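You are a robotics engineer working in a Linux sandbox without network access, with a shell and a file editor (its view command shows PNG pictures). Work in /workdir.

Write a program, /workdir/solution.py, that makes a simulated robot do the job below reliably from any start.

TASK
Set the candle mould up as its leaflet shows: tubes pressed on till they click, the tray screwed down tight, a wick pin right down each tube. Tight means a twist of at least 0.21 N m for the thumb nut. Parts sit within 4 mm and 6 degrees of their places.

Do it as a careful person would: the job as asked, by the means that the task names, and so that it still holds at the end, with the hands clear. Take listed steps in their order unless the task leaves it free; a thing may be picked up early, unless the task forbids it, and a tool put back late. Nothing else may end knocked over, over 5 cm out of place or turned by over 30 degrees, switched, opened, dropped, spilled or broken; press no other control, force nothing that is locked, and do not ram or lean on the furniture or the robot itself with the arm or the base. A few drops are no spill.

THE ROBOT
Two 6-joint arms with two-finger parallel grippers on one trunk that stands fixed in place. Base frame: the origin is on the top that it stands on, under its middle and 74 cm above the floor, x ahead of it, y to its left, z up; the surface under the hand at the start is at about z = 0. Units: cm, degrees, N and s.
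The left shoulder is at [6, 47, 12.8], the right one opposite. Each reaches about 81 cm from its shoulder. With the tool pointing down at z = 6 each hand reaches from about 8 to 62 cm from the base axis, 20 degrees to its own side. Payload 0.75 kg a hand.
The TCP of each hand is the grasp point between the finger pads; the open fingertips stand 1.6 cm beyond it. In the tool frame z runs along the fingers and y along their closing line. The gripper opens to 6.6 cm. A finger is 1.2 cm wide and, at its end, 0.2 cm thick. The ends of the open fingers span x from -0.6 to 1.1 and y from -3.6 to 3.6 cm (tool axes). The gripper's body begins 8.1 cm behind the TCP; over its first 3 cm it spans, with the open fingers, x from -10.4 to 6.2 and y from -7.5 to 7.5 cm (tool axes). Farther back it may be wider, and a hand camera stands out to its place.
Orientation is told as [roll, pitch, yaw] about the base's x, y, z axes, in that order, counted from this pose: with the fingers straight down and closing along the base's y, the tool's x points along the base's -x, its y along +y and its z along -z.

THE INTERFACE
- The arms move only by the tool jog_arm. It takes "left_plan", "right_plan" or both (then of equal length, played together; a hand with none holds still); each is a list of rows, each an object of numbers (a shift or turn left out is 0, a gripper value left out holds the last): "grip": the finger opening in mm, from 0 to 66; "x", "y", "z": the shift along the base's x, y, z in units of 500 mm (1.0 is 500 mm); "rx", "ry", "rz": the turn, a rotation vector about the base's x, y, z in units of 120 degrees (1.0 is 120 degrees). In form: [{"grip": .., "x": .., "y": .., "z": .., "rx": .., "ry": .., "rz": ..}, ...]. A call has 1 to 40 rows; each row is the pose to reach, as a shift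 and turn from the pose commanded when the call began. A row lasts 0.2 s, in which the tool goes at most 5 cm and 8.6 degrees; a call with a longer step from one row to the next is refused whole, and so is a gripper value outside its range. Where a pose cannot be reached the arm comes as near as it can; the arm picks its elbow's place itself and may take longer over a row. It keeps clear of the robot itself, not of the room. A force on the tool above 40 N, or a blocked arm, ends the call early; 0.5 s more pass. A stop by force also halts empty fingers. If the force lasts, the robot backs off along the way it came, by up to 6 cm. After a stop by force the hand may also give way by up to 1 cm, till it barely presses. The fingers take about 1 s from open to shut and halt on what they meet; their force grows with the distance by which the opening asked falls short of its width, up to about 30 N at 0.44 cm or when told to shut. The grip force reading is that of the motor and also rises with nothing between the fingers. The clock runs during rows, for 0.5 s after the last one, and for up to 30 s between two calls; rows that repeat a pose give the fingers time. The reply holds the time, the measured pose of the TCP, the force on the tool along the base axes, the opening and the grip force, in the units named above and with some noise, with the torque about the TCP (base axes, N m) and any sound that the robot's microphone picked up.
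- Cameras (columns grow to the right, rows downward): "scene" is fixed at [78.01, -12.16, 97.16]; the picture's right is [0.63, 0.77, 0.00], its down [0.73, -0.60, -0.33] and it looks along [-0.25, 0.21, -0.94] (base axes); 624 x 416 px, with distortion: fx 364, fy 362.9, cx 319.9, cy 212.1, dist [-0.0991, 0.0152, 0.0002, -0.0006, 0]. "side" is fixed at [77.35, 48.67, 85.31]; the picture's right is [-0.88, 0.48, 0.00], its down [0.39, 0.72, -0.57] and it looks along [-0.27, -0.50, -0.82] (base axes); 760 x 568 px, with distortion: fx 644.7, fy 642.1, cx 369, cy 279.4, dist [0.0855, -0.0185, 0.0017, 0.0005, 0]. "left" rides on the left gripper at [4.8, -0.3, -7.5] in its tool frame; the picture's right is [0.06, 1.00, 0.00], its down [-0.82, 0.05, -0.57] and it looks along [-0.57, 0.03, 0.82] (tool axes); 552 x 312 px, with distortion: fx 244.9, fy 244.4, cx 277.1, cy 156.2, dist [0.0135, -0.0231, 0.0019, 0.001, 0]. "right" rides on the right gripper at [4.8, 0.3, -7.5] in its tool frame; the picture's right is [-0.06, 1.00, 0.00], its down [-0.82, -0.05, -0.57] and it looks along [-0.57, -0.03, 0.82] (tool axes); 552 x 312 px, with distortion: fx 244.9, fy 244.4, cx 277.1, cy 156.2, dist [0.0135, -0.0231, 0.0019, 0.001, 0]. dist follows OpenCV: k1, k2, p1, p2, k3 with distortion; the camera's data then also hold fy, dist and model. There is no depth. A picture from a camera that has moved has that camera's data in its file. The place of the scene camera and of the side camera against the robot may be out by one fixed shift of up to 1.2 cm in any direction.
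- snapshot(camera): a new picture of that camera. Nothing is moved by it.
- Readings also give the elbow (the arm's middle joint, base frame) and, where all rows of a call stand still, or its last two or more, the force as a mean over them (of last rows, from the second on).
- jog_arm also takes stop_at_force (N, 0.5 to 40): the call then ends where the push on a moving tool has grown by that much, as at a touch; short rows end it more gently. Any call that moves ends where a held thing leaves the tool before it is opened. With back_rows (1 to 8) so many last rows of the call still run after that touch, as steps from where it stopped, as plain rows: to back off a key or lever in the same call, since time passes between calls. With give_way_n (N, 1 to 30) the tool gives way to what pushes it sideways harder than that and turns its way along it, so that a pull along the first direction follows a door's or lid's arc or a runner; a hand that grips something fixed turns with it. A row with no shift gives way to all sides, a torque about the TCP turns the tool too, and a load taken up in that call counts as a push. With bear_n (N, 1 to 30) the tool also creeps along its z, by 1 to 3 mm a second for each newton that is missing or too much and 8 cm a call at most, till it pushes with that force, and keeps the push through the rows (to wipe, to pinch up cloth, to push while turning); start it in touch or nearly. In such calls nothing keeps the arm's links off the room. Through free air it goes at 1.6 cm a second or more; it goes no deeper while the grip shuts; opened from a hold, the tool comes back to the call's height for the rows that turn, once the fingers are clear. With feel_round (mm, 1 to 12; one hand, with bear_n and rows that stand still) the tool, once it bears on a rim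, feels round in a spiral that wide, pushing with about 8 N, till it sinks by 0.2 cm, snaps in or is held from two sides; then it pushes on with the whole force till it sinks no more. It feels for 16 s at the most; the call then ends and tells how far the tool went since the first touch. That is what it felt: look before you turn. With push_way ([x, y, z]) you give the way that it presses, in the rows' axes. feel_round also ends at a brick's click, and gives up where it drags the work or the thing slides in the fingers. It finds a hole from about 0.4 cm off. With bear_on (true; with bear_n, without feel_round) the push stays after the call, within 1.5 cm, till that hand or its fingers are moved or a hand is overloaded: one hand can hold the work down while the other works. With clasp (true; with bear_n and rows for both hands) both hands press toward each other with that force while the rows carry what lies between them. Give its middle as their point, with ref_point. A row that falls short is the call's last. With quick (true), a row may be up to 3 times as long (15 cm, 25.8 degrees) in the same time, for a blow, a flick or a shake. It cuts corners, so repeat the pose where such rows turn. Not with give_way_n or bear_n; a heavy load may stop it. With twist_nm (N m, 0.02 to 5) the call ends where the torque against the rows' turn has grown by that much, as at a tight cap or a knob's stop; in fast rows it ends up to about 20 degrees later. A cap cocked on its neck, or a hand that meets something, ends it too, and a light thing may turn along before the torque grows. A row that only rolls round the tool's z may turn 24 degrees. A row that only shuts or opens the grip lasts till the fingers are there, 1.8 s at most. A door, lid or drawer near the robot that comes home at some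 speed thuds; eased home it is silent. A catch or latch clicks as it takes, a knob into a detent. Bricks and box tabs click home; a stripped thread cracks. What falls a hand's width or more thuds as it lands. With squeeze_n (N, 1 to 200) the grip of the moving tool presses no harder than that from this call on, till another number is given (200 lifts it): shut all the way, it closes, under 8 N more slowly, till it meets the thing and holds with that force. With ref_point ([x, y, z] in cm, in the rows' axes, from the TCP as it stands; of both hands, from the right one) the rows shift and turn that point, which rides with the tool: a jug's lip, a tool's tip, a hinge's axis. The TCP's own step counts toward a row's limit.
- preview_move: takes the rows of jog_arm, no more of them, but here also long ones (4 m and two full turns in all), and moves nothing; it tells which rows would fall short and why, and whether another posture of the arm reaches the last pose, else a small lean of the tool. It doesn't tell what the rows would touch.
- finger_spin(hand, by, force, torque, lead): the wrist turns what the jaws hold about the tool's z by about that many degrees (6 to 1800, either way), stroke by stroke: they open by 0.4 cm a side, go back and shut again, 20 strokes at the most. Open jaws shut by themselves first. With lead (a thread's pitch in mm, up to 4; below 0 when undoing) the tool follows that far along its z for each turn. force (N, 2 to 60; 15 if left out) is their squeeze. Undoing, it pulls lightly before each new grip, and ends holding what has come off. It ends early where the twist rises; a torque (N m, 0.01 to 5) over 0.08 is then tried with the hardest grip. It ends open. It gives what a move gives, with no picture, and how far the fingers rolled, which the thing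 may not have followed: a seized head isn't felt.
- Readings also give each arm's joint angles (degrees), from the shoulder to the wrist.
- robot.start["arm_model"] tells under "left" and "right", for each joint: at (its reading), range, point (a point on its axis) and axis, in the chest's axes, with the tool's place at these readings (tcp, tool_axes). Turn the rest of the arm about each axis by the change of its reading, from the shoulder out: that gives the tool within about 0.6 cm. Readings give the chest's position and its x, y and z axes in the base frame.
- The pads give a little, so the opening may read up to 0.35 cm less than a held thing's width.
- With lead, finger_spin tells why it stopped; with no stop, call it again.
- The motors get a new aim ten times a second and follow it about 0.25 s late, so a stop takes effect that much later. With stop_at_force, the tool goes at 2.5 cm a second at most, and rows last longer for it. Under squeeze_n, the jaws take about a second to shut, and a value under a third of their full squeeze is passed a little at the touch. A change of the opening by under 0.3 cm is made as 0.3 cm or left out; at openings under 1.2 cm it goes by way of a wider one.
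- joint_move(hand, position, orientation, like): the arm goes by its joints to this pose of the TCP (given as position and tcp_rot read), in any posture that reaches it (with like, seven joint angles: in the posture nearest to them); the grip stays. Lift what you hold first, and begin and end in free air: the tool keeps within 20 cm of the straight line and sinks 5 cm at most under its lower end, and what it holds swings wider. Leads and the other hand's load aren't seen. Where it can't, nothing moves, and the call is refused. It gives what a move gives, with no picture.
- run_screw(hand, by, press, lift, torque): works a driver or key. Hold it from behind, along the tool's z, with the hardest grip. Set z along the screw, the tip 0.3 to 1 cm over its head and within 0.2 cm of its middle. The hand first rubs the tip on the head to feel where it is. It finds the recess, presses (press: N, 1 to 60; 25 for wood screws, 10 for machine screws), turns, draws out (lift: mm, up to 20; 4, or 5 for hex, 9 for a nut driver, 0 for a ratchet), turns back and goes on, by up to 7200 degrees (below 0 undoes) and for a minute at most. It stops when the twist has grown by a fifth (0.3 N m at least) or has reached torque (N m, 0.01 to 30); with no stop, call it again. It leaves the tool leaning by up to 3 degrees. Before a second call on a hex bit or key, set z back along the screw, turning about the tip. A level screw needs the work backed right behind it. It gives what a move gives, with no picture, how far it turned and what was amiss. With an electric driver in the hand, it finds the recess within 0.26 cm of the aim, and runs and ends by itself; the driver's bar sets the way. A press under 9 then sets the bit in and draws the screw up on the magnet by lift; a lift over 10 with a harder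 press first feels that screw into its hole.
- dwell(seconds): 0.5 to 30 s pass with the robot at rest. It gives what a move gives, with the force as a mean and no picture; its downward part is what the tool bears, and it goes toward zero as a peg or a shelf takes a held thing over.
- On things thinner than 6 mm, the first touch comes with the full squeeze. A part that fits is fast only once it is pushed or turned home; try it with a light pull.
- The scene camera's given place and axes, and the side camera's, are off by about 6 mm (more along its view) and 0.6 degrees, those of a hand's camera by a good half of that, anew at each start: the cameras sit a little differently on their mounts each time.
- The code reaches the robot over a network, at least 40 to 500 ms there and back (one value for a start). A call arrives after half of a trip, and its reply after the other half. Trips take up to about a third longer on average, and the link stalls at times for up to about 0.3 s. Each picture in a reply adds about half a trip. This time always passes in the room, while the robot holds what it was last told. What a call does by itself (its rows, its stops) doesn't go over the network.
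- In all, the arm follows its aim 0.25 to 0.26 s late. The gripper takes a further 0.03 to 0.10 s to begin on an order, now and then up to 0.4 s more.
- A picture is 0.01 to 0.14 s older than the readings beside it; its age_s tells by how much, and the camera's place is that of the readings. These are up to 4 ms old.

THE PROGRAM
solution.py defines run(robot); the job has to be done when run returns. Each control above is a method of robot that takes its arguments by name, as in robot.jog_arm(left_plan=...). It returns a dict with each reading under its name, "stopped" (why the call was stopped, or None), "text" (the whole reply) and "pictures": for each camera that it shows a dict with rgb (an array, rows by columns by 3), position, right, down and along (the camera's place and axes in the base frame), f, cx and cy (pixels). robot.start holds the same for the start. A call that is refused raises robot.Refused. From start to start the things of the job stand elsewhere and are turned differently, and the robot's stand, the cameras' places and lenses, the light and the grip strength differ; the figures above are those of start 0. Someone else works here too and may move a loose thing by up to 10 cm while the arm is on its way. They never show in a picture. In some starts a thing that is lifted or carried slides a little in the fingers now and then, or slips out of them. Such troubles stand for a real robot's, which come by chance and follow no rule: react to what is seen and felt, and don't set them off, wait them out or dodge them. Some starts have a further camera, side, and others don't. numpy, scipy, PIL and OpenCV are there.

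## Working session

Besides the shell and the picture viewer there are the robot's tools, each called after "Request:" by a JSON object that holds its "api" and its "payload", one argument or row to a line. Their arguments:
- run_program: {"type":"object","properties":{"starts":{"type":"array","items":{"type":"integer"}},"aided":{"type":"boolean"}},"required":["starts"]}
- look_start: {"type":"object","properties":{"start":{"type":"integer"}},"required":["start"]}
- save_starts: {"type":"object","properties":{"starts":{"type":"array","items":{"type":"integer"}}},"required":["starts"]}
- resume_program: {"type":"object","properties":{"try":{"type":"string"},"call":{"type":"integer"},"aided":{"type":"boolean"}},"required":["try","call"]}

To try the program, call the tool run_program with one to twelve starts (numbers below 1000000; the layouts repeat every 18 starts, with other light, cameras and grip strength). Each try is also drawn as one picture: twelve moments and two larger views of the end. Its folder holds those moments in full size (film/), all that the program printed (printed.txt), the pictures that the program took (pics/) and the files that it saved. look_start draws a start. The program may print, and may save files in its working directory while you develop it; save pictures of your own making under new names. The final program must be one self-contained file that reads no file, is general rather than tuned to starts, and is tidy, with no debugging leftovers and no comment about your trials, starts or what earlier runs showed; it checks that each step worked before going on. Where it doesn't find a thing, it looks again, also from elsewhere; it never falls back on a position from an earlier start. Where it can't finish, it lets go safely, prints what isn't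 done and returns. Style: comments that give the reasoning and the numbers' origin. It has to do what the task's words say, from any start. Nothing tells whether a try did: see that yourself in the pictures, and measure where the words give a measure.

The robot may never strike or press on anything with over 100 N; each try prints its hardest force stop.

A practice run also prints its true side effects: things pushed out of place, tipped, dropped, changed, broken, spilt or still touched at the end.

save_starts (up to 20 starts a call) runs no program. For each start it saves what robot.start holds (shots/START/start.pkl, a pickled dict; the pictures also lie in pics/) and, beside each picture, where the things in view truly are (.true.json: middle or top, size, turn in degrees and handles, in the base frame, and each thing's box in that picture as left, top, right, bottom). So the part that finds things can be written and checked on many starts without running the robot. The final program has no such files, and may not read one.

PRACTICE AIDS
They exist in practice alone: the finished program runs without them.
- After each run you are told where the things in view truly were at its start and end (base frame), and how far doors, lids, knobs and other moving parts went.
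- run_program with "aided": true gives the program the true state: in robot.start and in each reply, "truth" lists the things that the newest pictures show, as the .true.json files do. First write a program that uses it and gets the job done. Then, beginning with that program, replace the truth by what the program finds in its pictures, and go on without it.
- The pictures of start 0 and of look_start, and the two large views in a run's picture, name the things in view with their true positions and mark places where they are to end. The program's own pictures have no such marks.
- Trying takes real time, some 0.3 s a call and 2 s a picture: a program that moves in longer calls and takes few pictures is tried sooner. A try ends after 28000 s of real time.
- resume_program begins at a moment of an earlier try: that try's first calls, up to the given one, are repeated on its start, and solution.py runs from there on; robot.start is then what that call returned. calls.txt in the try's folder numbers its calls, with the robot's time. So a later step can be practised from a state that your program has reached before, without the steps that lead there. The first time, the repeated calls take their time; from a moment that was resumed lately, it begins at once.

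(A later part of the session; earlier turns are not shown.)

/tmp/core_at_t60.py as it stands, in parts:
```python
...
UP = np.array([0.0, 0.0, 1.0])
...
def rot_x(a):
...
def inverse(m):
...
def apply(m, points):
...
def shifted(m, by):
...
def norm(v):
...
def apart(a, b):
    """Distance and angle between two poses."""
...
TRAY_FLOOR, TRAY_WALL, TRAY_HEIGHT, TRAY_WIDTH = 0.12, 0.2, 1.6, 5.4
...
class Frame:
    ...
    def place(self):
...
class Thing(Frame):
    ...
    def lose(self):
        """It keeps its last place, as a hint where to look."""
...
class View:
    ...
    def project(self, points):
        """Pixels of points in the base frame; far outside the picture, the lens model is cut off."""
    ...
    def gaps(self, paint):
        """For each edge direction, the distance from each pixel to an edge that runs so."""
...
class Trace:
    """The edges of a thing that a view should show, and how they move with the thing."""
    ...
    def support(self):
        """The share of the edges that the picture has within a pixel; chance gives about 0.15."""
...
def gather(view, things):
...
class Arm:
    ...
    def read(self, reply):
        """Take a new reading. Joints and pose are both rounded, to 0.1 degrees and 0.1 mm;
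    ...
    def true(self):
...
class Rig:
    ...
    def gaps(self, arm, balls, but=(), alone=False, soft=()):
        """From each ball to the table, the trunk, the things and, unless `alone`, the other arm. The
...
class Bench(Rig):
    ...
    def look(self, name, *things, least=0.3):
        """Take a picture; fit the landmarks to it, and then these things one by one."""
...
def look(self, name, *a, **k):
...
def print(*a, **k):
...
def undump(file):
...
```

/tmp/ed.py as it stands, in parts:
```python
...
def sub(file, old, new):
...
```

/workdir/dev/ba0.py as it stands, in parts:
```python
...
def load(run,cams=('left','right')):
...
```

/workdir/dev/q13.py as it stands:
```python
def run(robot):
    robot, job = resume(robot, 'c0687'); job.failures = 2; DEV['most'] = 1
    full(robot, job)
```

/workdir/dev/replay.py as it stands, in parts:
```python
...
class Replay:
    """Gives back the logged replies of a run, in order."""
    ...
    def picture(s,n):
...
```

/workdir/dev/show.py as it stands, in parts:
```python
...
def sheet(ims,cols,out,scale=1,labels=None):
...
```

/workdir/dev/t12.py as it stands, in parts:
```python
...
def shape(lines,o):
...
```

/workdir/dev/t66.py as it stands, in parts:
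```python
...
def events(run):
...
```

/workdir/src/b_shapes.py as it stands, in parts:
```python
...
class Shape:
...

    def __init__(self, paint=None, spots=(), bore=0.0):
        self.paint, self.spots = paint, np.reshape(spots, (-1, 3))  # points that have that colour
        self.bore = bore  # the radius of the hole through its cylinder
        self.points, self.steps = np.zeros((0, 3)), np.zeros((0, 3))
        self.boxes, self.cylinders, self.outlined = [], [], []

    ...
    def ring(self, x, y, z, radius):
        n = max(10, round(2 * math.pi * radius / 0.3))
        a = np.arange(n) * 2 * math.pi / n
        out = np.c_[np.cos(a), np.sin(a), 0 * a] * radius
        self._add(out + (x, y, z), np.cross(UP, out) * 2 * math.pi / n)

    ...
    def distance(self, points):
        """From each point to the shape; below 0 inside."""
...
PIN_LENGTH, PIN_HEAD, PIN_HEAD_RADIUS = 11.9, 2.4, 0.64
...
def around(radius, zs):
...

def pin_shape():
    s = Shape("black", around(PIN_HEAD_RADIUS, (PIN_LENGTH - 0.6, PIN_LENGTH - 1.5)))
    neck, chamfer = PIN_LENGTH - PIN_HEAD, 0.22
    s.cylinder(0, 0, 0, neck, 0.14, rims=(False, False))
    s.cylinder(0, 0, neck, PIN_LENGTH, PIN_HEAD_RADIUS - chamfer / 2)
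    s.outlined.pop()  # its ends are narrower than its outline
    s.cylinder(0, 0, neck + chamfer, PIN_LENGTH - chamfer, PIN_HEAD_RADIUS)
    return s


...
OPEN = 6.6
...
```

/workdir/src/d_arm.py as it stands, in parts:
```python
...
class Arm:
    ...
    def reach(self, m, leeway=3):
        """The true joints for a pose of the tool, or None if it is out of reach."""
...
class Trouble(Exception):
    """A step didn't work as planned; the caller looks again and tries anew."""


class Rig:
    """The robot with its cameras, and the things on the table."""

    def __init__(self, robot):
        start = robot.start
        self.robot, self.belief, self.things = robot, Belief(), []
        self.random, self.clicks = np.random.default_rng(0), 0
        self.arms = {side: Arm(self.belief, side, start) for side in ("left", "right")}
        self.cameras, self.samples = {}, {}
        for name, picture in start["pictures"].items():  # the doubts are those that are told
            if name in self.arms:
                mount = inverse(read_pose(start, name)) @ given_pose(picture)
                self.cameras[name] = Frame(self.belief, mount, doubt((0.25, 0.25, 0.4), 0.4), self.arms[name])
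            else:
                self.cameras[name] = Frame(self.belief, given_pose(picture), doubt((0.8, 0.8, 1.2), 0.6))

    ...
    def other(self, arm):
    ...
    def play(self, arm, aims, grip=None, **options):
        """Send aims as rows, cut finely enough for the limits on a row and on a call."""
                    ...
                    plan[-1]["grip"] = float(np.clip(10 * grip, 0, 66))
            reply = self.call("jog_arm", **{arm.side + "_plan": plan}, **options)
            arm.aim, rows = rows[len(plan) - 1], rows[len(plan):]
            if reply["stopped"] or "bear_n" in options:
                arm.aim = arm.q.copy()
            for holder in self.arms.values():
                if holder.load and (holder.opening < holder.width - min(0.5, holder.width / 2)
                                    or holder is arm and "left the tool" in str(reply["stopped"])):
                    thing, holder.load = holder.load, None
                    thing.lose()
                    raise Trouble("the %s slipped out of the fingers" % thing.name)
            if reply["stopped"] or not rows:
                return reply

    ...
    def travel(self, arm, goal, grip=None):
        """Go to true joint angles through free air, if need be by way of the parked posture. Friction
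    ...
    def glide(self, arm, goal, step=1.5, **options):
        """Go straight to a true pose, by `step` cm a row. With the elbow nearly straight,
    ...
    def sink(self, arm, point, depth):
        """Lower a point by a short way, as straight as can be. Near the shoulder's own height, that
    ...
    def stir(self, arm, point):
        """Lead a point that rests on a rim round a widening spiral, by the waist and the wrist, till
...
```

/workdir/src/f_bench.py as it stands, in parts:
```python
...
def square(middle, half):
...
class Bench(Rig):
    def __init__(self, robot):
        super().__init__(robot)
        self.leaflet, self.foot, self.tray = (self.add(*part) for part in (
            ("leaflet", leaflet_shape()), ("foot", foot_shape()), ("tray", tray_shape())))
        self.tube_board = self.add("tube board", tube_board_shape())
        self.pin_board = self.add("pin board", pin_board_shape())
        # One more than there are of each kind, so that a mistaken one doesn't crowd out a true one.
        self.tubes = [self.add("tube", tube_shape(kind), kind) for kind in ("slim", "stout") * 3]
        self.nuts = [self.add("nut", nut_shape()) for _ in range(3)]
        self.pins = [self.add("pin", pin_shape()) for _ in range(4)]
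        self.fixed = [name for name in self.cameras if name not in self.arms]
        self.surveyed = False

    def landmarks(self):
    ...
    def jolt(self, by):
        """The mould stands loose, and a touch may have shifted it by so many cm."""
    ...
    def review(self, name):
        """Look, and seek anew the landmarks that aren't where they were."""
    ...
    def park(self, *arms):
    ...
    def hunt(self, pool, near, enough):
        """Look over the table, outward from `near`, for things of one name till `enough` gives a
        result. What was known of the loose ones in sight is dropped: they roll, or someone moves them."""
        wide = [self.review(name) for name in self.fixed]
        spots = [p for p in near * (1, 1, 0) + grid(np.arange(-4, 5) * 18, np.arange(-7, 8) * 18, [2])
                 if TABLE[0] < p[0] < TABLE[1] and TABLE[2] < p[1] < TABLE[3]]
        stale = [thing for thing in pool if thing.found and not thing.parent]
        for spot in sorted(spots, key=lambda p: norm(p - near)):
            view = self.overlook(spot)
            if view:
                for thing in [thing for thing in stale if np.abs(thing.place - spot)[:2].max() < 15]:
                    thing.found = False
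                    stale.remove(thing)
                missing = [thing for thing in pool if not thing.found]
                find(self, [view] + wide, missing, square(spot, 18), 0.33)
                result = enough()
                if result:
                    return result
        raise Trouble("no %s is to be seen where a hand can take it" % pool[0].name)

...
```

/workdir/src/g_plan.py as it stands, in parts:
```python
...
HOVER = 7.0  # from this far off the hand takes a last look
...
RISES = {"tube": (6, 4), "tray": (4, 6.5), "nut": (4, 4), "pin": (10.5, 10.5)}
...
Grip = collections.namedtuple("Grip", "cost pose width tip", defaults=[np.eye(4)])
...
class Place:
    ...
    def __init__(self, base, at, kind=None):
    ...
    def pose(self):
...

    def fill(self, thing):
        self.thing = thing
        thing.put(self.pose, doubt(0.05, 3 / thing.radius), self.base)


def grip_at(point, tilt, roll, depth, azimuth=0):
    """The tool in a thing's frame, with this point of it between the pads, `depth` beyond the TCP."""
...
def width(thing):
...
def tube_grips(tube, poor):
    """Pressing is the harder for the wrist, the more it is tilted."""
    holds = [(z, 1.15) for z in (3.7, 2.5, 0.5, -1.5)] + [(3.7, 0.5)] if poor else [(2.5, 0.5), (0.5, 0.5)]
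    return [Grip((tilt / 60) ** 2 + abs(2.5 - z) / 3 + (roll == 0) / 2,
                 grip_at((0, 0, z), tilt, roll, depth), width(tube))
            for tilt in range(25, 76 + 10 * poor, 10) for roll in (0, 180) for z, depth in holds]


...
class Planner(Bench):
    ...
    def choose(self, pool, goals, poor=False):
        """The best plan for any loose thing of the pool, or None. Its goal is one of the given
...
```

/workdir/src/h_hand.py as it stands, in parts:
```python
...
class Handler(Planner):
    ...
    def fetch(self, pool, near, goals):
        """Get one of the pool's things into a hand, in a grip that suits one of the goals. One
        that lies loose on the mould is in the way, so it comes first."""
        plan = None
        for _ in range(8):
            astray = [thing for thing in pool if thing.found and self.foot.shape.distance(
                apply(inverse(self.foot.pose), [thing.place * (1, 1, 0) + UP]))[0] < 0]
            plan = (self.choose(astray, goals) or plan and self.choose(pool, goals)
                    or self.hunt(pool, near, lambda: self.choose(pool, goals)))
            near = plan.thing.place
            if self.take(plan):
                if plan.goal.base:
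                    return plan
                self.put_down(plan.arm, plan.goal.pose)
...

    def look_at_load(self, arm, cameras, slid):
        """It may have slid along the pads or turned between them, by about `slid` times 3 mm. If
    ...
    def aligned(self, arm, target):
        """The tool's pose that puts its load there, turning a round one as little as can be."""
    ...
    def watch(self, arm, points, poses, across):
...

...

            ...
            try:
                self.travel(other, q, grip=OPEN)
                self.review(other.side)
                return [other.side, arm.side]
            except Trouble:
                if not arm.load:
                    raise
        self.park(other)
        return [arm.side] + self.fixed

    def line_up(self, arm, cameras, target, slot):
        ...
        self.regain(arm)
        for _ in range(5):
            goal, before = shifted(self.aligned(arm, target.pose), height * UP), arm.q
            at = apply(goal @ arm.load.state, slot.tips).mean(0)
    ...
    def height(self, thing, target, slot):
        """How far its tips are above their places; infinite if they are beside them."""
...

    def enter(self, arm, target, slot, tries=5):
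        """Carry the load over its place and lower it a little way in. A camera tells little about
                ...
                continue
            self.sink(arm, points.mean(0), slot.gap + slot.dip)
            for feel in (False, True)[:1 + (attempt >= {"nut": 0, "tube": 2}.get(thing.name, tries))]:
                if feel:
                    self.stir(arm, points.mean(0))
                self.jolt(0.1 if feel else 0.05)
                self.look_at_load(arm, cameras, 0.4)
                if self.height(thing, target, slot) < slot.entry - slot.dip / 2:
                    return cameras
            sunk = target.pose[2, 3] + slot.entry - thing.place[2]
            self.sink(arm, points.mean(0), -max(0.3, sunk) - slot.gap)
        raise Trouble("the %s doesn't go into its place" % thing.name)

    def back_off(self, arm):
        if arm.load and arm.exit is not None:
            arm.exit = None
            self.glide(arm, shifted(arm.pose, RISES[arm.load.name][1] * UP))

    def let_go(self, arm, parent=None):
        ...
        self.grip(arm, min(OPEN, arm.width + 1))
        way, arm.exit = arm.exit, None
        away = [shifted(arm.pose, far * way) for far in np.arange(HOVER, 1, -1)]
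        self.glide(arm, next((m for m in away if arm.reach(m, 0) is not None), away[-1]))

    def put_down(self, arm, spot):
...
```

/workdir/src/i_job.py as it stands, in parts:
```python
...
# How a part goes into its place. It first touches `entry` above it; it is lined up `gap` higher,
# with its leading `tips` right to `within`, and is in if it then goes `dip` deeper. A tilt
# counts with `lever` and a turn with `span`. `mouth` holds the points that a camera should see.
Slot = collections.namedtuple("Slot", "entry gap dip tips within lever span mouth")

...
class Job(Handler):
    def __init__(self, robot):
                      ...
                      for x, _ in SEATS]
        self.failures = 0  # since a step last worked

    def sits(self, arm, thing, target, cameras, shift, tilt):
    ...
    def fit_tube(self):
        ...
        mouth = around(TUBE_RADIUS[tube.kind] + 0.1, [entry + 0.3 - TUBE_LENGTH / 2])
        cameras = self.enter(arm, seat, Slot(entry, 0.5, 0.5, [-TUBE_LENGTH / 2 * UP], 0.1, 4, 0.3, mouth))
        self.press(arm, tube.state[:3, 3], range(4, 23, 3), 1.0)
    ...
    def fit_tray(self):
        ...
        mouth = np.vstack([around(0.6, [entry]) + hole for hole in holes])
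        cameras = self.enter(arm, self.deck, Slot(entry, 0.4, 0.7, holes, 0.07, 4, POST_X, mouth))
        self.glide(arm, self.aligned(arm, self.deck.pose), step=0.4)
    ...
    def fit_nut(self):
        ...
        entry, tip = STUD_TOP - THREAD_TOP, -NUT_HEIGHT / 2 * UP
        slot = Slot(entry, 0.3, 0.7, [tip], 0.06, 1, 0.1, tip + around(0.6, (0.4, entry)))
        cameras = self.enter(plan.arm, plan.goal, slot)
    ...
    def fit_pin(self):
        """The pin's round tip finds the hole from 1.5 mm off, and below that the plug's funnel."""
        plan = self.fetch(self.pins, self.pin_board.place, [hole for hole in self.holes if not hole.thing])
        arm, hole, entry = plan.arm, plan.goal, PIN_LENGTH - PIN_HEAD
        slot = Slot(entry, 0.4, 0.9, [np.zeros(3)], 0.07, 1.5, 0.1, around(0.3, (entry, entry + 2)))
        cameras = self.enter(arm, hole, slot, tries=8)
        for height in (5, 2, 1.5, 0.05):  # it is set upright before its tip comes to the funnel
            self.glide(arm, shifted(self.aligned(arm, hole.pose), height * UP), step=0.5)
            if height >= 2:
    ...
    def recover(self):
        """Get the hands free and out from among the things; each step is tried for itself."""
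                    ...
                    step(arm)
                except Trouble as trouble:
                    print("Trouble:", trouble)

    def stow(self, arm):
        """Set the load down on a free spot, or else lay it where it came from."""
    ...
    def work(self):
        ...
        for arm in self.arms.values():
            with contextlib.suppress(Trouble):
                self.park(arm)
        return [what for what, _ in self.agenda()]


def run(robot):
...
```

```bash
cd /workdir; cat /tmp/t66.txt | tail -3; cat > /tmp/e1.py <<'E'
import sys; sys.path.insert(0,'/tmp')
from ed import sub
# -- slips
sub('src/d_arm.py','''    """A step didn't work as planned; the caller looks again and tries anew."""
''','''    """A step didn't work as planned; the caller looks again and tries anew."""


class Slip(Exception):
    """A load has left the fingers. Unlike after a Trouble, no other way or posture will do."""
''')
sub('src/d_arm.py','''                    thing, holder.load = holder.load, None
                    thing.lose()
                    raise Trouble("the %s slipped out of the fingers" % thing.name)''','''                    self.dropped, holder.load = holder.load, None
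                    self.dropped.lose()
                    raise Slip("the %s slipped out of the fingers" % self.dropped.name)''')
sub('src/d_arm.py','''        self.random, self.clicks = np.random.default_rng(0), 0
''','''        self.random, self.clicks, self.dropped = np.random.default_rng(0), 0, None
''')
sub('src/h_hand.py','''            try:
                self.travel(other, q, grip=OPEN)
                self.review(other.side)
                return [other.side, arm.side]
            except Trouble:
                if not arm.load:
                    raise
''','''            with contextlib.suppress(Trouble):
                self.travel(other, q, grip=OPEN)
                self.review(other.side)
                return [other.side, arm.side]
''')
sub('src/i_job.py','''                except Trouble as trouble:
                    print("Trouble:", trouble)

    def stow''','''                except (Trouble, Slip) as trouble:
                    print("Trouble:", trouble)

    def stow''')
sub('src/i_job.py','''            except Trouble as trouble:
                print("Trouble:", trouble)
                self.recover()''','''            except (Trouble, Slip) as trouble:
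                print("Trouble:", trouble)
                self.recover()''')
sub('src/i_job.py','''            with contextlib.suppress(Trouble):
                self.park(arm)''','''            with contextlib.suppress(Trouble, Slip):
                self.park(arm)''')
# -- a dropped thing first
sub('src/h_hand.py','''        """Get one of the pool's things into a hand, in a grip that suits one of the goals. One
        that lies loose on the mould is in the way, so it comes first."""
        plan = None
        for _ in range(8):
            astray = [thing for thing in pool if thing.found and self.foot.shape.distance(
                apply(inverse(self.foot.pose), [thing.place * (1, 1, 0) + UP]))[0] < 0]
            plan = (self.choose(astray, goals) or plan and self.choose(pool, goals)
                    or self.hunt(pool, near, lambda: self.choose(pool, goals)))
''','''        """Get one of the pool's things into a hand, in a grip that suits one of the goals. One
        that lies loose on the mould is in the way, so it comes first; and so the search begins
        where one was dropped."""
        def choice(anywhere=True):
            astray = [thing for thing in pool if self.foot.shape.distance(
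                apply(inverse(self.foot.pose), [thing.place * (1, 1, 0) + UP]))[0] < 0]
            return self.choose(astray, goals) or anywhere and self.choose(pool, goals)

        plan, near = None, self.dropped.place if self.dropped in pool and not self.dropped.found else near
        for _ in range(8):
            plan = choice(anywhere=plan is not None) or self.hunt(pool, near, choice)
''')
# -- aim along the place's own axis
sub('src/g_plan.py','''    def fill(self, thing):''','''    def above(self, height):
        """Along its own axis: over a pin's length, a degree of tilt makes more than a hole's play."""
        return self.pose @ pose(None, height * UP)

    def fill(self, thing):''')
sub('src/h_hand.py','''            goal, before = shifted(self.aligned(arm, target.pose), height * UP), arm.q''','''            goal, before = self.aligned(arm, target.above(height)), arm.q''')
sub('src/i_job.py','''            self.glide(arm, shifted(self.aligned(arm, hole.pose), height * UP), step=0.5)''','''            self.glide(arm, self.aligned(arm, hole.above(height)), step=0.5)''')
# -- dips
sub('src/h_hand.py','''    def enter(self, arm, target, slot, tries=5):''','''    def dip(self, arm, cameras, target, slot, feel):
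        """Lower the load that is lined up, and tell whether it went in; if not, it is lifted again.
        The arm is soft, so a miss presses with only about 6 N for each cm."""
        thing, mouth = arm.load, apply(target.pose, slot.mouth).mean(0)

        def inside(depth, jolt):
            self.jolt(jolt)
            self.look_at_load(arm, cameras, 0.4)
            return self.height(thing, target, slot) < slot.entry - depth / 2

        for depth, way in zip(slot.dips, np.diff([-slot.gap, *slot.dips])):
            self.sink(arm, mouth, way)
            done = inside(depth, 0.05)
            if feel and not done:
                self.stir(arm, mouth)
                done = inside(depth, 0.1)
            if not done:
                sunk = target.pose[2, 3] + slot.entry - thing.place[2]
                self.sink(arm, mouth, -max(0.3, sunk) - slot.gap)
                return False
        return True

    def enter(self, arm, target, slot, tries=5):''')
sub('src/h_hand.py','''            self.sink(arm, points.mean(0), slot.gap + slot.dip)
            for feel in (False, True)[:1 + (attempt >= {"nut": 0, "tube": 2}.get(thing.name, tries))]:
                if feel:
                    self.stir(arm, points.mean(0))
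                self.jolt(0.1 if feel else 0.05)
                self.look_at_load(arm, cameras, 0.4)
                if self.height(thing, target, slot) < slot.entry - slot.dip / 2:
                    return cameras
            sunk = target.pose[2, 3] + slot.entry - thing.place[2]
            self.sink(arm, points.mean(0), -max(0.3, sunk) - slot.gap)
''','''            if self.dip(arm, cameras, target, slot, attempt >= {"nut": 0, "tube": 2}.get(thing.name, tries)):
                return cameras
''')
sub('src/i_job.py','''and is in if it then goes `dip` deeper. A tilt''','''and is in if it then goes `dips` deeper. A tilt''')
sub('src/i_job.py','"entry gap dip tips','"entry gap dips tips')
sub('src/i_job.py','Slot(entry, 0.5, 0.5, [','Slot(entry, 0.5, [0.5], [')
sub('src/i_job.py','Slot(entry, 0.4, 0.7, holes','Slot(entry, 0.4, [0.7], holes')
sub('src/i_job.py','Slot(entry, 0.3, 0.7, [tip]','Slot(entry, 0.3, [0.7], [tip]')
sub('src/i_job.py','''        """The pin's round tip finds the hole from 1.5 mm off, and below that the plug's funnel."""''','''        """The pin's round tip finds the hole from 1.5 mm off, and below that the plug's funnel. The tip
        mirrors the copper and is hard to see; so a second, deeper dip has to show that it is in."""''')
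sub('src/i_job.py','Slot(entry, 0.4, 0.9, [np','Slot(entry, 0.4, [0.9, 2.2], [np')
# -- back off only as far as the arm reaches
sub('src/h_hand.py','''    def back_off(self, arm):
        if arm.load and arm.exit is not None:
            arm.exit = None
            self.glide(arm, shifted(arm.pose, RISES[arm.load.name][1] * UP))
''','''    def withdraw(self, arm, way, far):
        """Leave from among the things by so far, or by as far as the arm reaches."""
        away, arm.exit = [shifted(arm.pose, d * way) for d in np.arange(far, 0, -1)], None
        self.glide(arm, next((m for m in away if arm.reach(m, 0) is not None), away[-1]))

    def back_off(self, arm):
        if arm.load and arm.exit is not None:
            self.withdraw(arm, UP, RISES[arm.load.name][1])
''')
sub('src/h_hand.py','''        way, arm.exit = arm.exit, None
        away = [shifted(arm.pose, far * way) for far in np.arange(HOVER, 1, -1)]
        self.glide(arm, next((m for m in away if arm.reach(m, 0) is not None), away[-1]))
''','''        self.withdraw(arm, arm.exit, HOVER)
''')
# -- finer rings on the pin's head
sub('src/b_shapes.py','''    def __init__(self, paint=None, spots=(), bore=0.0):''','''    def __init__(self, paint=None, spots=(), bore=0.0, ring_step=0.3):''')
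sub('src/b_shapes.py','''        self.bore = bore  # the radius of the hole through its cylinder
''','''        self.bore, self.ring_step = bore, ring_step  # `bore` is the radius of the hole through its cylinder
''')
sub('src/b_shapes.py','radius / 0.3))\n        a =','radius / self.ring_step))\n        a =')
sub('src/b_shapes.py','''def pin_shape():
    s = Shape("black", around(PIN_HEAD_RADIUS, (PIN_LENGTH - 0.6, PIN_LENGTH - 1.5)))''','''def pin_shape():
    """Of a pin in the hand, the own camera sees little but a strip of the head's rims, from 7 cm off."""
    s = Shape("black", around(PIN_HEAD_RADIUS, (PIN_LENGTH - 0.6, PIN_LENGTH - 1.5)), ring_step=0.1)''')
# -- weaker guesses count for steel, and after failures
sub('src/f_bench.py','''        result. What was known of the loose ones in sight is dropped: they roll, or someone moves them."""
''','''        result. What was known of the loose ones in sight is dropped: they roll, or someone moves them.
        False guesses mostly get a backing under 0.23; but a tube's flanks mirror the wood, so that it may
        get little more. After a failure, weaker guesses are worth a close look too."""
        least = (0.27 if pool is self.tubes else 0.33) - 0.04 * (self.failures % 3)
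''')
sub('src/f_bench.py','square(spot, 18), 0.33)','square(spot, 18), least)')
sub('src/f_bench.py','''        self.surveyed = False
''','''        self.surveyed, self.failures = False, 0  # failures since a step last worked
''')
sub('src/i_job.py','''        self.failures = 0  # since a step last worked
''','')
# -- skewed grips
sub('src/g_plan.py','''    """Pressing is the harder for the wrist, the more it is tilted."""
    holds = [(z, 1.15) for z in (3.7, 2.5, 0.5, -1.5)] + [(3.7, 0.5)] if poor else [(2.5, 0.5), (0.5, 0.5)]
    return [Grip((tilt / 60) ** 2 + abs(2.5 - z) / 3 + (roll == 0) / 2,
                 grip_at((0, 0, z), tilt, roll, depth), width(tube))
            for tilt in range(25, 76 + 10 * poor, 10) for roll in (0, 180) for z, depth in holds]
''','''    """Pressing is the harder for the wrist, the more it is tilted. A tube that lies far out and
    crosswise is reached only by taking its end askew, so that the closing pads swing it round."""
    holds = [(z, 1.15) for z in (3.7, 2.5, 0.5, -1.5)] + [(3.7, 0.5)] if poor else [(2.5, 0.5), (0.5, 0.5)]
    return [Grip((tilt / 60) ** 2 + abs(2.5 - z) / 3 + (roll == 0) / 2 + abs(skew) / 5,
                 grip_at((0, 0, z), tilt, roll, depth), width(tube),
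                 pose(rot_x(skew), z * UP) @ pose(None, -z * UP))
            for tilt in range(25, 76 + 10 * poor, 10) for roll in (0, 180) for z, depth in holds
            for skew in ((0, -25, 25) if (z, depth) == (3.7, 1.15) and tilt < 70 else (0,))]
''')
E
while pgrep -f t66.py >/dev/null; do sleep 5; done; cp -r src /tmp/src_bak9; python3 /tmp/e1.py && awk 'length>110{print FILENAME": "FNR}' src/*.py; grep -n "slot\.dip\b\|except Trouble\|Trouble" dev/log.py dev/q12.py dev/q13.py 2>/dev/null; cat build.py; ls /tmp/pin | wc -l; cat /tmp/t66.txt | grep -v "^04[0-9]_start[0-9]*$"
```

```text
044_start76
044_start85
046_start73
import sys,glob
src=''.join(open(f).read() for f in sorted(glob.glob('/workdir/src/*.py')))
open('/workdir/dev/core.py','w').write(src+open('/workdir/dev/aid.py').read())
if len(sys.argv)>1 and sys.argv[1]!='final':
    src+=open('/workdir/dev/aid.py').read()+'\n'+''.join(open('/workdir/dev/'+f).read() for f in sys.argv[1:])
if len(sys.argv)>1: open('/workdir/solution.py','w').write(src); compile(src,'solution.py','exec')
70Traceback (most recent call last):
  File "/tmp/e1.py", line 4, in <module>
    sub('src/d_arm.py','''    """A step didn't work as planned; the caller looks again and tries anew."""
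    ~~~^^^^^^^^^^^^^^^^^^^^^^^^^^^^^^^^^^^^^^^^^^^^^^^^^^^^^^^^^^^^^^^^^^^^^^^^^^^^^^^^^^^^^^^^^^^^^^^^^^
    ''','''    """A step didn't work as planned; the caller looks again and tries anew."""
    ^^^^^^^^^^^^^^^^^^^^^^^^^^^^^^^^^^^^^^^^^^^^^^^^^^^^^^^^^^^^^^^^^^^^^^^^^^^^^^^^^^^^^^
    ...<3 lines>...
        """A load has left the fingers. Unlike after a Trouble, no other way or posture will do."""
        ^^^^^^^^^^^^^^^^^^^^^^^^^^^^^^^^^^^^^^^^^^^^^^^^^^^^^^^^^^^^^^^^^^^^^^^^^^^^^^^^^^^^^^^^^^^
    ''')
    ^^^^
  File "/tmp/ed.py", line 3, in sub
    p='/workdir/src/'+file; s=open(p).read()
                              ~~~~^^^
FileNotFoundError: [Errno 2] No such file or directory: '/workdir/src/src/d_arm.py'
```

```bash
cd /workdir; sed -i "s#sub('src/#sub('#" /tmp/e1.py; python3 /tmp/e1.py && awk 'length>110{print FILENAME": "FNR}' src/*.py; grep -n "slot\.dip\b\|Trouble" dev/aid.py dev/q12.py dev/q13.py; cat dev/q12.py dev/q13.py; cat /tmp/t66.txt | tail -3
```

```text
def run(robot):
    full(robot)
def run(robot):
    robot, job = resume(robot, 'c0687'); job.failures = 2; DEV['most'] = 1
    full(robot, job)
046_start80
046_start82
046_start86
```

```bash
cd /workdir; python3 build.py; cd dev; cat > t69.py <<'E'
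from t66 import *
mode=sys.argv[1]; sel=sys.argv[2] if len(sys.argv)>2 else ''
res=[]
for f in sorted(glob.glob('/tmp/pin/*%s*.ck'%sel)):
    run,a=os.path.basename(f)[:-8],int(f[-7:-3])
    _,loads,hs=[e for e in events(run) if e[0]==a][0]
    j,count=undump(f); R=Replay(run,count); j.robot=R; R.job=j
    arm=[x for x in j.arms.values() if x.load][0]; t=arm.load
    if 'd' in mode:
        for p in j.pins: p.shape=pin_shape()
    ns=sorted(hs)[:3]; out=[]; prev=None
    n=count
    while n<ns[-1]:
        n+=1; name,k,r=R.calls[n]
        if name!='snapshot':
            [x.read(r) for x in j.arms.values()]; R.count=n; continue
        two=n+1 in loads and R.calls[n+1][0]=='snapshot' and k['camera']!=arm.side
        if n in loads or two:
            cams=[k['camera']]+[arm.side]*two; n+=two
            if n in hs: j.jolt(0.05)
            before=t.state
            if 'o' in mode and two:
                vs={c:j.look(c) for c in cams}; j.look=lambda c: vs[c]; cams=cams[::-1]
            try: j.look_at_load(arm,cams,loads[n])
            except Trouble: out.append('T')
            j.__dict__.pop('look',None)
            turn=apart(before,t.state)[1]
            if turn>1.5: out.append('%.0f°'%turn)
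            if n in hs:
                h,x=hs[n]; m=inverse(j.tray.pose@pose(None,(np.sign(x)*(7.86 if abs(x)>5 else 2.83),0,TRAY_FLOOR)))@t.pose
                at_floor=m[:3,3]-m[:3,2]*m[2,3]/m[2,2]
                if h<9.05: out.append('in %.2f'%norm(at_floor[:2])); res.append(('in',norm(at_floor[:2])))
                else: out.append('X %.2f z%+.2f'%(norm(m[:2,3]),m[2,3])); res.append(('X',abs(m[2,3])))
        else:
            if len(R.calls[n-1][1])==0 or True: j.look(k['camera'])
    print(run,a,' | '.join(out),flush=True)
for k in ('in','X'):
    v=np.array([r[1] for r in res if r[0]==k]); print(mode,k,len(v),np.round(np.percentile(v,(50,75,90,100)),2))
E
(OMP_NUM_THREADS=1 python3 t69.py - > /tmp/t69_a.txt 2>&1 &); time OMP_NUM_THREADS=1 python3 t69.py d > /tmp/t69_d.txt 2>&1; sleep 10; paste <(cut -c1-75 /tmp/t69_a.txt | awk '{printf "%-75s\n",$0}') <(cut -d' ' -f3- /tmp/t69_d.txt) | cut -c5-150
```

```text
start38 779 4° | 3° | 2° | X 0.27 z+0.13 | in 0.11                     	5° | 6° | X 0.35 z+0.04 | in 0.08
start38 920 in 0.19                                                    	in 0.21
start38 990 in 0.07                                                    	in 0.04
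start38 1052 in 0.16                                                   	in 0.16
start53 1021 5° | 7° | in 0.10                                         	2° | in 0.10
start53 1120 in 0.10                                                   	in 0.08
start53 1206 in 0.12                                                   	in 0.13
start53 1304 3° | 2° | X 0.10 z+0.05 | 2° | X 0.36 z+0.06 | X 0.31 z+0.	4° | X 0.15 z+0.02 | X 0.44 z+0.14 | X 0.51 z+0.08
start58 1161 in 0.09                                                   	in 0.11
start58 1233 in 0.08                                                   	in 0.07
start58 1294 in 0.04                                                   	in 0.03
start58 1348 in 0.06                                                   	in 0.09
start62 1018 2° | in 0.15                                              	2° | in 0.15
start62 1087 X 0.29 z+0.19 | in 0.15                                   	X 0.28 z+0.19 | in 0.19
start62 1157 in 0.05                                                   	in 0.06
start62 1202 in 0.11                                                   	in 0.13
start67 870 in 0.08                                                    	in 0.09
start67 924 2° | X 0.18 z+0.30 | X 0.16 z+0.12 | in 0.09               	X 0.21 z+0.30 | X 0.16 z+0.13 | 2° | in 0.09
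start67 1031 in 0.24                                                   	5° | 5° | in 0.27
start67 1089 in 0.18                                                   	in 0.18
start68 831 4° | 4° | in 0.03                                          	in 0.04
start68 895 in 0.10                                                    	in 0.10
start68 945 in 0.06                                                    	in 0.09
start68 999 X 0.24 z+0.31 | in 0.08                                    	X 0.11 z+0.03 | in 0.17
start55 761 X 0.22 z-0.04 | in 0.04                                    	X 0.19 z-0.06 | in 0.02
start55 846 in 0.05                                                    	in 0.04
start55 899 in 0.11                                                    	5° | 5° | in 0.21
start55 963 2° | in 0.40                                               	2° | in 0.37
start65 946 in 0.06                                                    	in 0.07
start65 1023 X 0.16 z-0.05 | 3° | in 0.19                              	2° | 2° | X 0.16 z-0.05 | 2° | in 0.41
start65 1129 3° | 2° | in 0.03                                         	3° | in 0.02
start65 1176 in 0.09                                                   	in 0.11
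start65 1253 3° | in 0.04                                              	4° | in 0.04
start71 814 4° | in 0.08                                               	4° | in 0.09
start71 903 in 0.09                                                    	5° | 6° | in 0.09
start71 956 in 0.09                                                    	in 0.13
start71 1044 2° | X 0.42 z+0.17 | in 0.34                              	X 0.40 z+0.16 | in 0.34
start76 1053 2° | in 0.04                                              	in 0.06
start76 1122 in 0.09                                                   	in 0.12
start76 1181 in 0.13                                                   	in 0.16
start76 1238 2° | in 0.10                                              	2° | in 0.10
start85 829 2° | in 0.08                                               	2° | in 0.08
start85 882 in 0.33                                                    	in 0.31
start85 931 in 0.14                                                    	in 0.17
start85 997 in 0.12                                                    	in 0.11
start73 862 in 0.09                                                    	in 0.05
start73 919 in 0.06                                                    	2° | 2° | in 0.06
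start73 964 in 0.06                                                    	in 0.03
start73 1022 2° | in 0.07                                              	2° | in 0.05
start80 967 3° | 2° | X 0.29 z+0.15 | X 0.17 z-0.03 | 2° | X 0.31 z+0.0	3° | 2° | X 0.28 z+0.15 | X 0.16 z-0.03 | 2° | X 0.29 z+0.09
start80 1202 4° | X 0.35 z+0.05 | X 0.29 z+0.09 | X 0.23 z+0.19        	3° | X 0.34 z+0.04 | X 0.28 z+0.08 | 2° | X 0.22 z+0.18
start80 1319 6° | X 0.18 z+0.25 | X 0.33 z+0.27 | X 0.26 z+0.12        	2° | 6° | X 0.26 z+0.25 | X 0.32 z+0.24 | 3° | X 0.37 z+0.11
start80 1479 3° | X 0.26 z+0.07 | 2° | X 0.30 z+0.23 | X 0.23 z+0.15   	3° | X 0.37 z+0.05 | 3° | X 0.36 z+0.46 | 3° | X 0.43 z+0.35
start80 1773 2° | X 0.27 z+0.07 | X 0.26 z+0.02 | X 0.27 z+0.16        	X 0.27 z+0.08 | X 0.24 z+0.13 | X 0.26 z+0.16
start80 2001 2° | X 0.27 z+0.13 | X 0.21 z+0.09 | X 0.10 z+0.21        	2° | X 0.26 z+0.09 | X 0.22 z+0.09 | X 0.08 z+0.22
start80 2217 2° | in 0.10                                              	in 0.10
start80 2264 X 0.32 z+0.27 | X 0.37 z+0.20 | in 0.14                   	2° | X 0.32 z+0.26 | X 0.38 z+0.14 | in 0.16
start80 2348 5° | X 0.45 z+0.35 | X 0.18 z+0.21                        	2° | 6° | X 0.38 z+0.34 | X 0.16 z+0.22
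start80 2468 5° | X 0.30 z+0.14                                        	6° | X 0.32 z+0.18
start80 2610 6° | X 0.26 z+0.81 | X 0.34 z+0.70 | 2° | X 0.33 z+0.23   	6° | X 0.28 z+0.81 | X 0.35 z+0.71 | 4° | X 0.24 z+0.14
start82 1095 2° | in 0.11                                              	in 0.10
start82 1157 in 0.04                                                   	in 0.09
start82 1227 in 0.21                                                   	in 0.24
start82 1278 in 0.10                                                   	in 0.11
start86 970 in 0.82                                                    	in 0.86
start86 1041 X 0.12 z-0.34 | in 0.06                                   	4° | X 0.84 z-0.84 | 6° | in 0.07
start86 1127 in 0.05                                                   	5° | 5° | in 0.06
start86 1183 3° | 3° | in 0.08                                         	2° | 2° | in 0.08
start86 1240 in 0.11                                                   	5° | 5° | in 0.06
start86 1308 3° | in 0.16                                              	3° | in 0.09
 60 [0.09 0.13 0.2  0.82]                                              	60 [0.1  0.16 0.24 0.86]
38 [0.15 0.23 0.32 0.81]                                               	38 [0.14 0.24 0.38 0.84]
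real	3m33.391s
user	3m19.745s
sys	0m3.740s
```

```bash
cd /workdir/dev; cat > t70.py <<'E'
from t66 import *
from show import sheet
ims=[];labs=[]
for sel in sys.argv[2:]:
    f=glob.glob('/tmp/pin/*%s*.ck'%sel)[0]; run=os.path.basename(f)[:-8]
    for mode in sys.argv[1]:
        j,count=undump(f); R=Replay(run,count); j.robot=R; R.job=j
        arm=[x for x in j.arms.values() if x.load][0]; t=arm.load
        if mode=='d': t.shape=pin_shape()
        vs=[]; _v=j.view
        j.view=lambda *a: (vs.append(_v(*a)),vs[-1])[1]
        b=t.state
        if mode!='n':
            try: j.look_at_load(arm,[arm.side],1)
            except Trouble: pass
        else: j.look(arm.side)
        v=vs[0]; gather(v,[]); tr=Trace(v,t)
        c=v.project(apply(t.pose,(0,0,10.3))).astype(int); r=34; S=6
        g=(255*(v.rgb[...,::-1]/255.)**.55).astype(np.uint8)
        e=v.gaps('black').min(0)<.5; g[e]=(g[e]*.7+(0,0,70)).astype(np.uint8)
        i=cv2.resize(g,None,fx=S,fy=S,interpolation=cv2.INTER_NEAREST)
        for p in tr.uv: cv2.circle(i,tuple(((p+.5)*S).astype(int).tolist()),1,(0,255,0),-1)
        ims.append(i[max(0,(c[1]-r)*S):(c[1]+r)*S,max(0,(c[0]-r)*S):(c[0]+r)*S]); labs.append('%s %s %.2f turn %.1f'%(sel,mode,tr.support(),apart(b,t.state)[1]))
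sheet(ims,4,'/workdir/view/a.png',1,labs)
E
python3 t70.py nd 86_1127 55_0899 71_0903 67_1031 38_0779 80_2468
```

```text
(no output)
```

View /workdir/view/a.png

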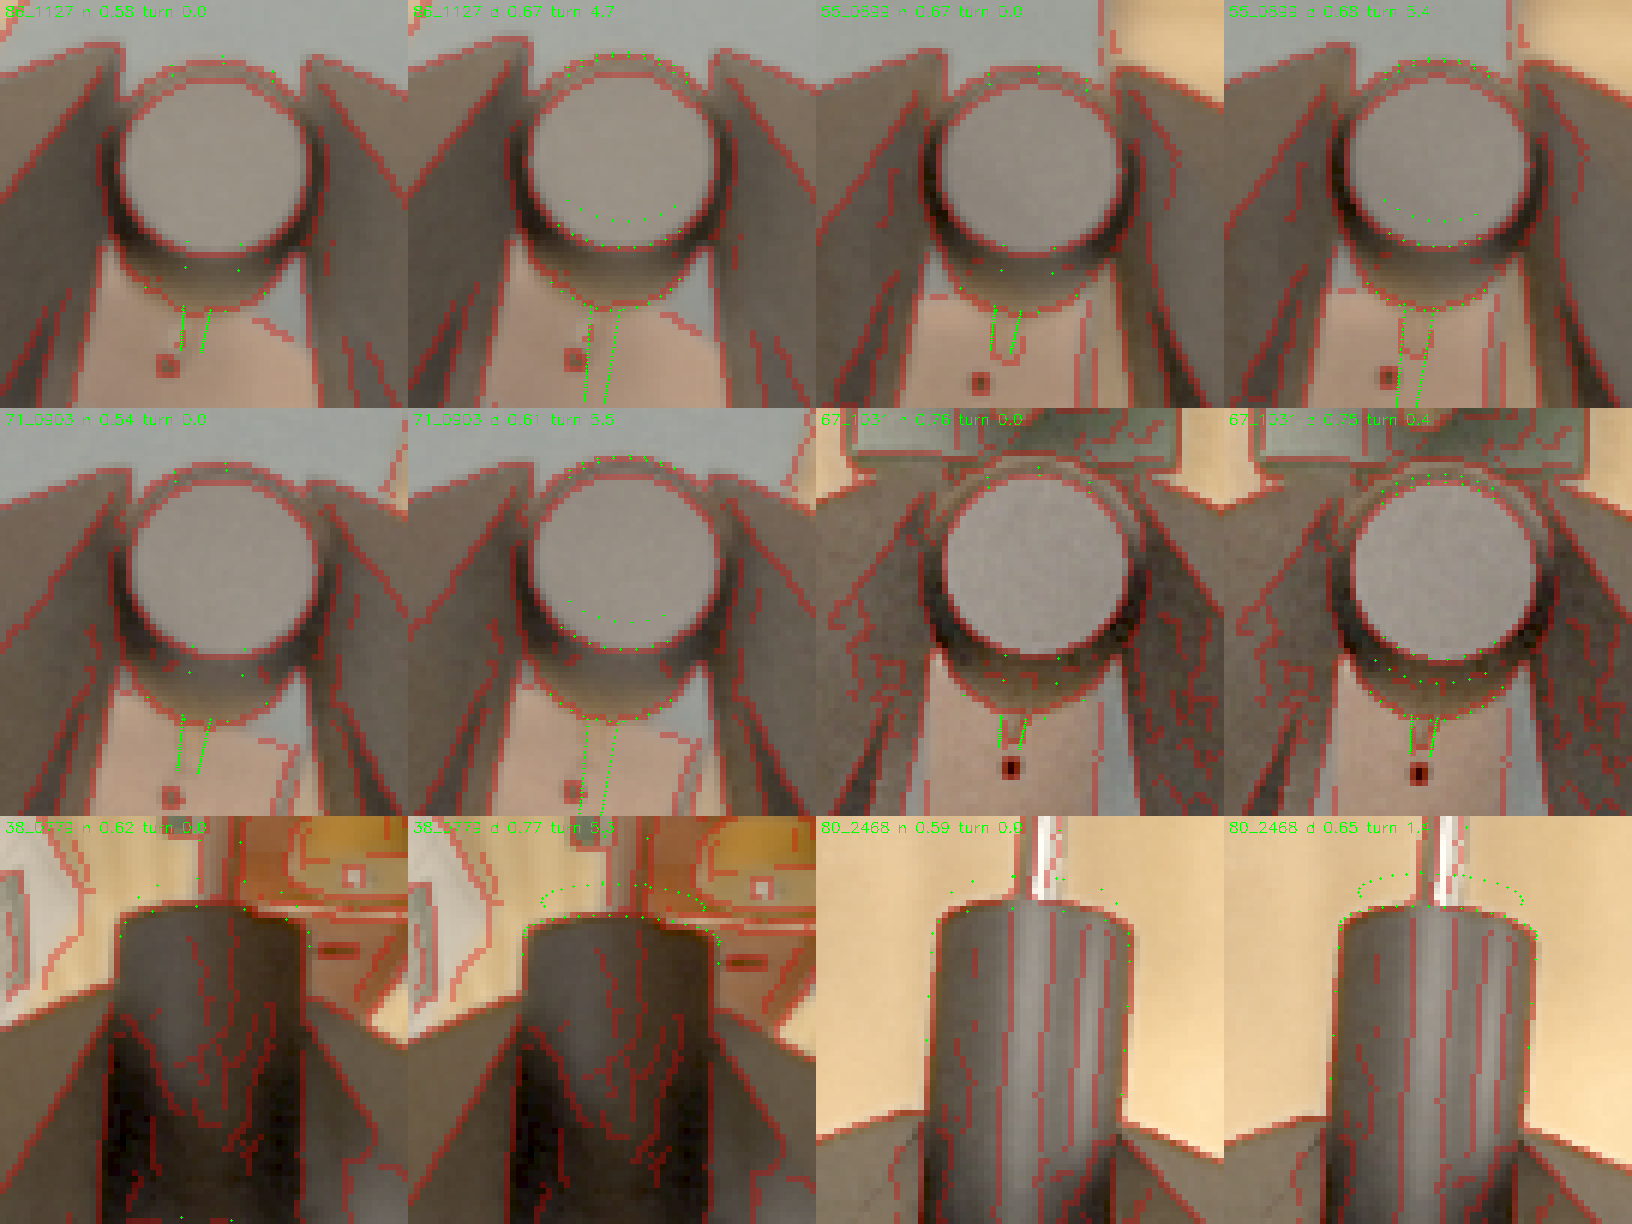

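```bash
cd /workdir/dev; cat > t71.py <<'E'
from t66 import *
from show import sheet
ims=[];labs=[]
for sel in sys.argv[1:]:
    f=glob.glob('/tmp/pin/*%s*.ck'%sel)[0]; run=os.path.basename(f)[:-8]
    j,count=undump(f); R=Replay(run,count)
    arm=[x for x in j.arms.values() if x.load][0]
    ns=[n for n in range(count-12,count) if R.calls[n][0]=='snapshot' and R.calls[n][1]['camera']==arm.side][-2:]
    for n in ns:
        p=R.picture(n); g=(255*(p['rgb'][...,::-1]/255.)**.6).astype(np.uint8)
        ims.append(cv2.resize(g[20:230,170:380],None,fx=2.4,fy=2.4,interpolation=cv2.INTER_CUBIC)); labs.append('%s %d'%(sel,n))
sheet(ims,4,'/workdir/view/a.png',1,labs)
E
python3 t71.py 80_0967 38_0779; grep -n "^TUBE_\|^PIN_\|^BOARD" ../src/b_shapes.py; python3 - <<'E'
import json,glob
T=json.load(open(glob.glob('/workdir/shots/0/pics/*scene*.true.json')[0])); T=T if isinstance(T,list) else T.get('things',T)
print([t for t in T if t['name']=='wick pin'][0])
E
```

```text
119:TUBE_RADIUS = {"slim": 1.4, "stout": 2.05}
120:TUBE_LENGTH, TUBE_WALL, TUBE_TOP = 9.5, 0.22, 11.15  # the top, once it has clicked home
123:PIN_LENGTH, PIN_HEAD, PIN_HEAD_RADIUS = 11.9, 2.4, 0.64
124:BOARD_TOP, PEG_TOP, BLOCK_TOP = 0.9, 2.5, 5.4
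126:PIN_HOLES = [(x, 4.5) for x in (-6.6, -2.2, 2.2, 6.6)]
{'name': 'wick pin', 'centre': [41.2, 27.4, 6.9], 'size': [1.3, 1.3, 11.9], 'yaw': 76.0, 'tilt': 1, 'foot_top_z': [0.9, 12.8], 'box': [344, 126, 349, 143]}
```

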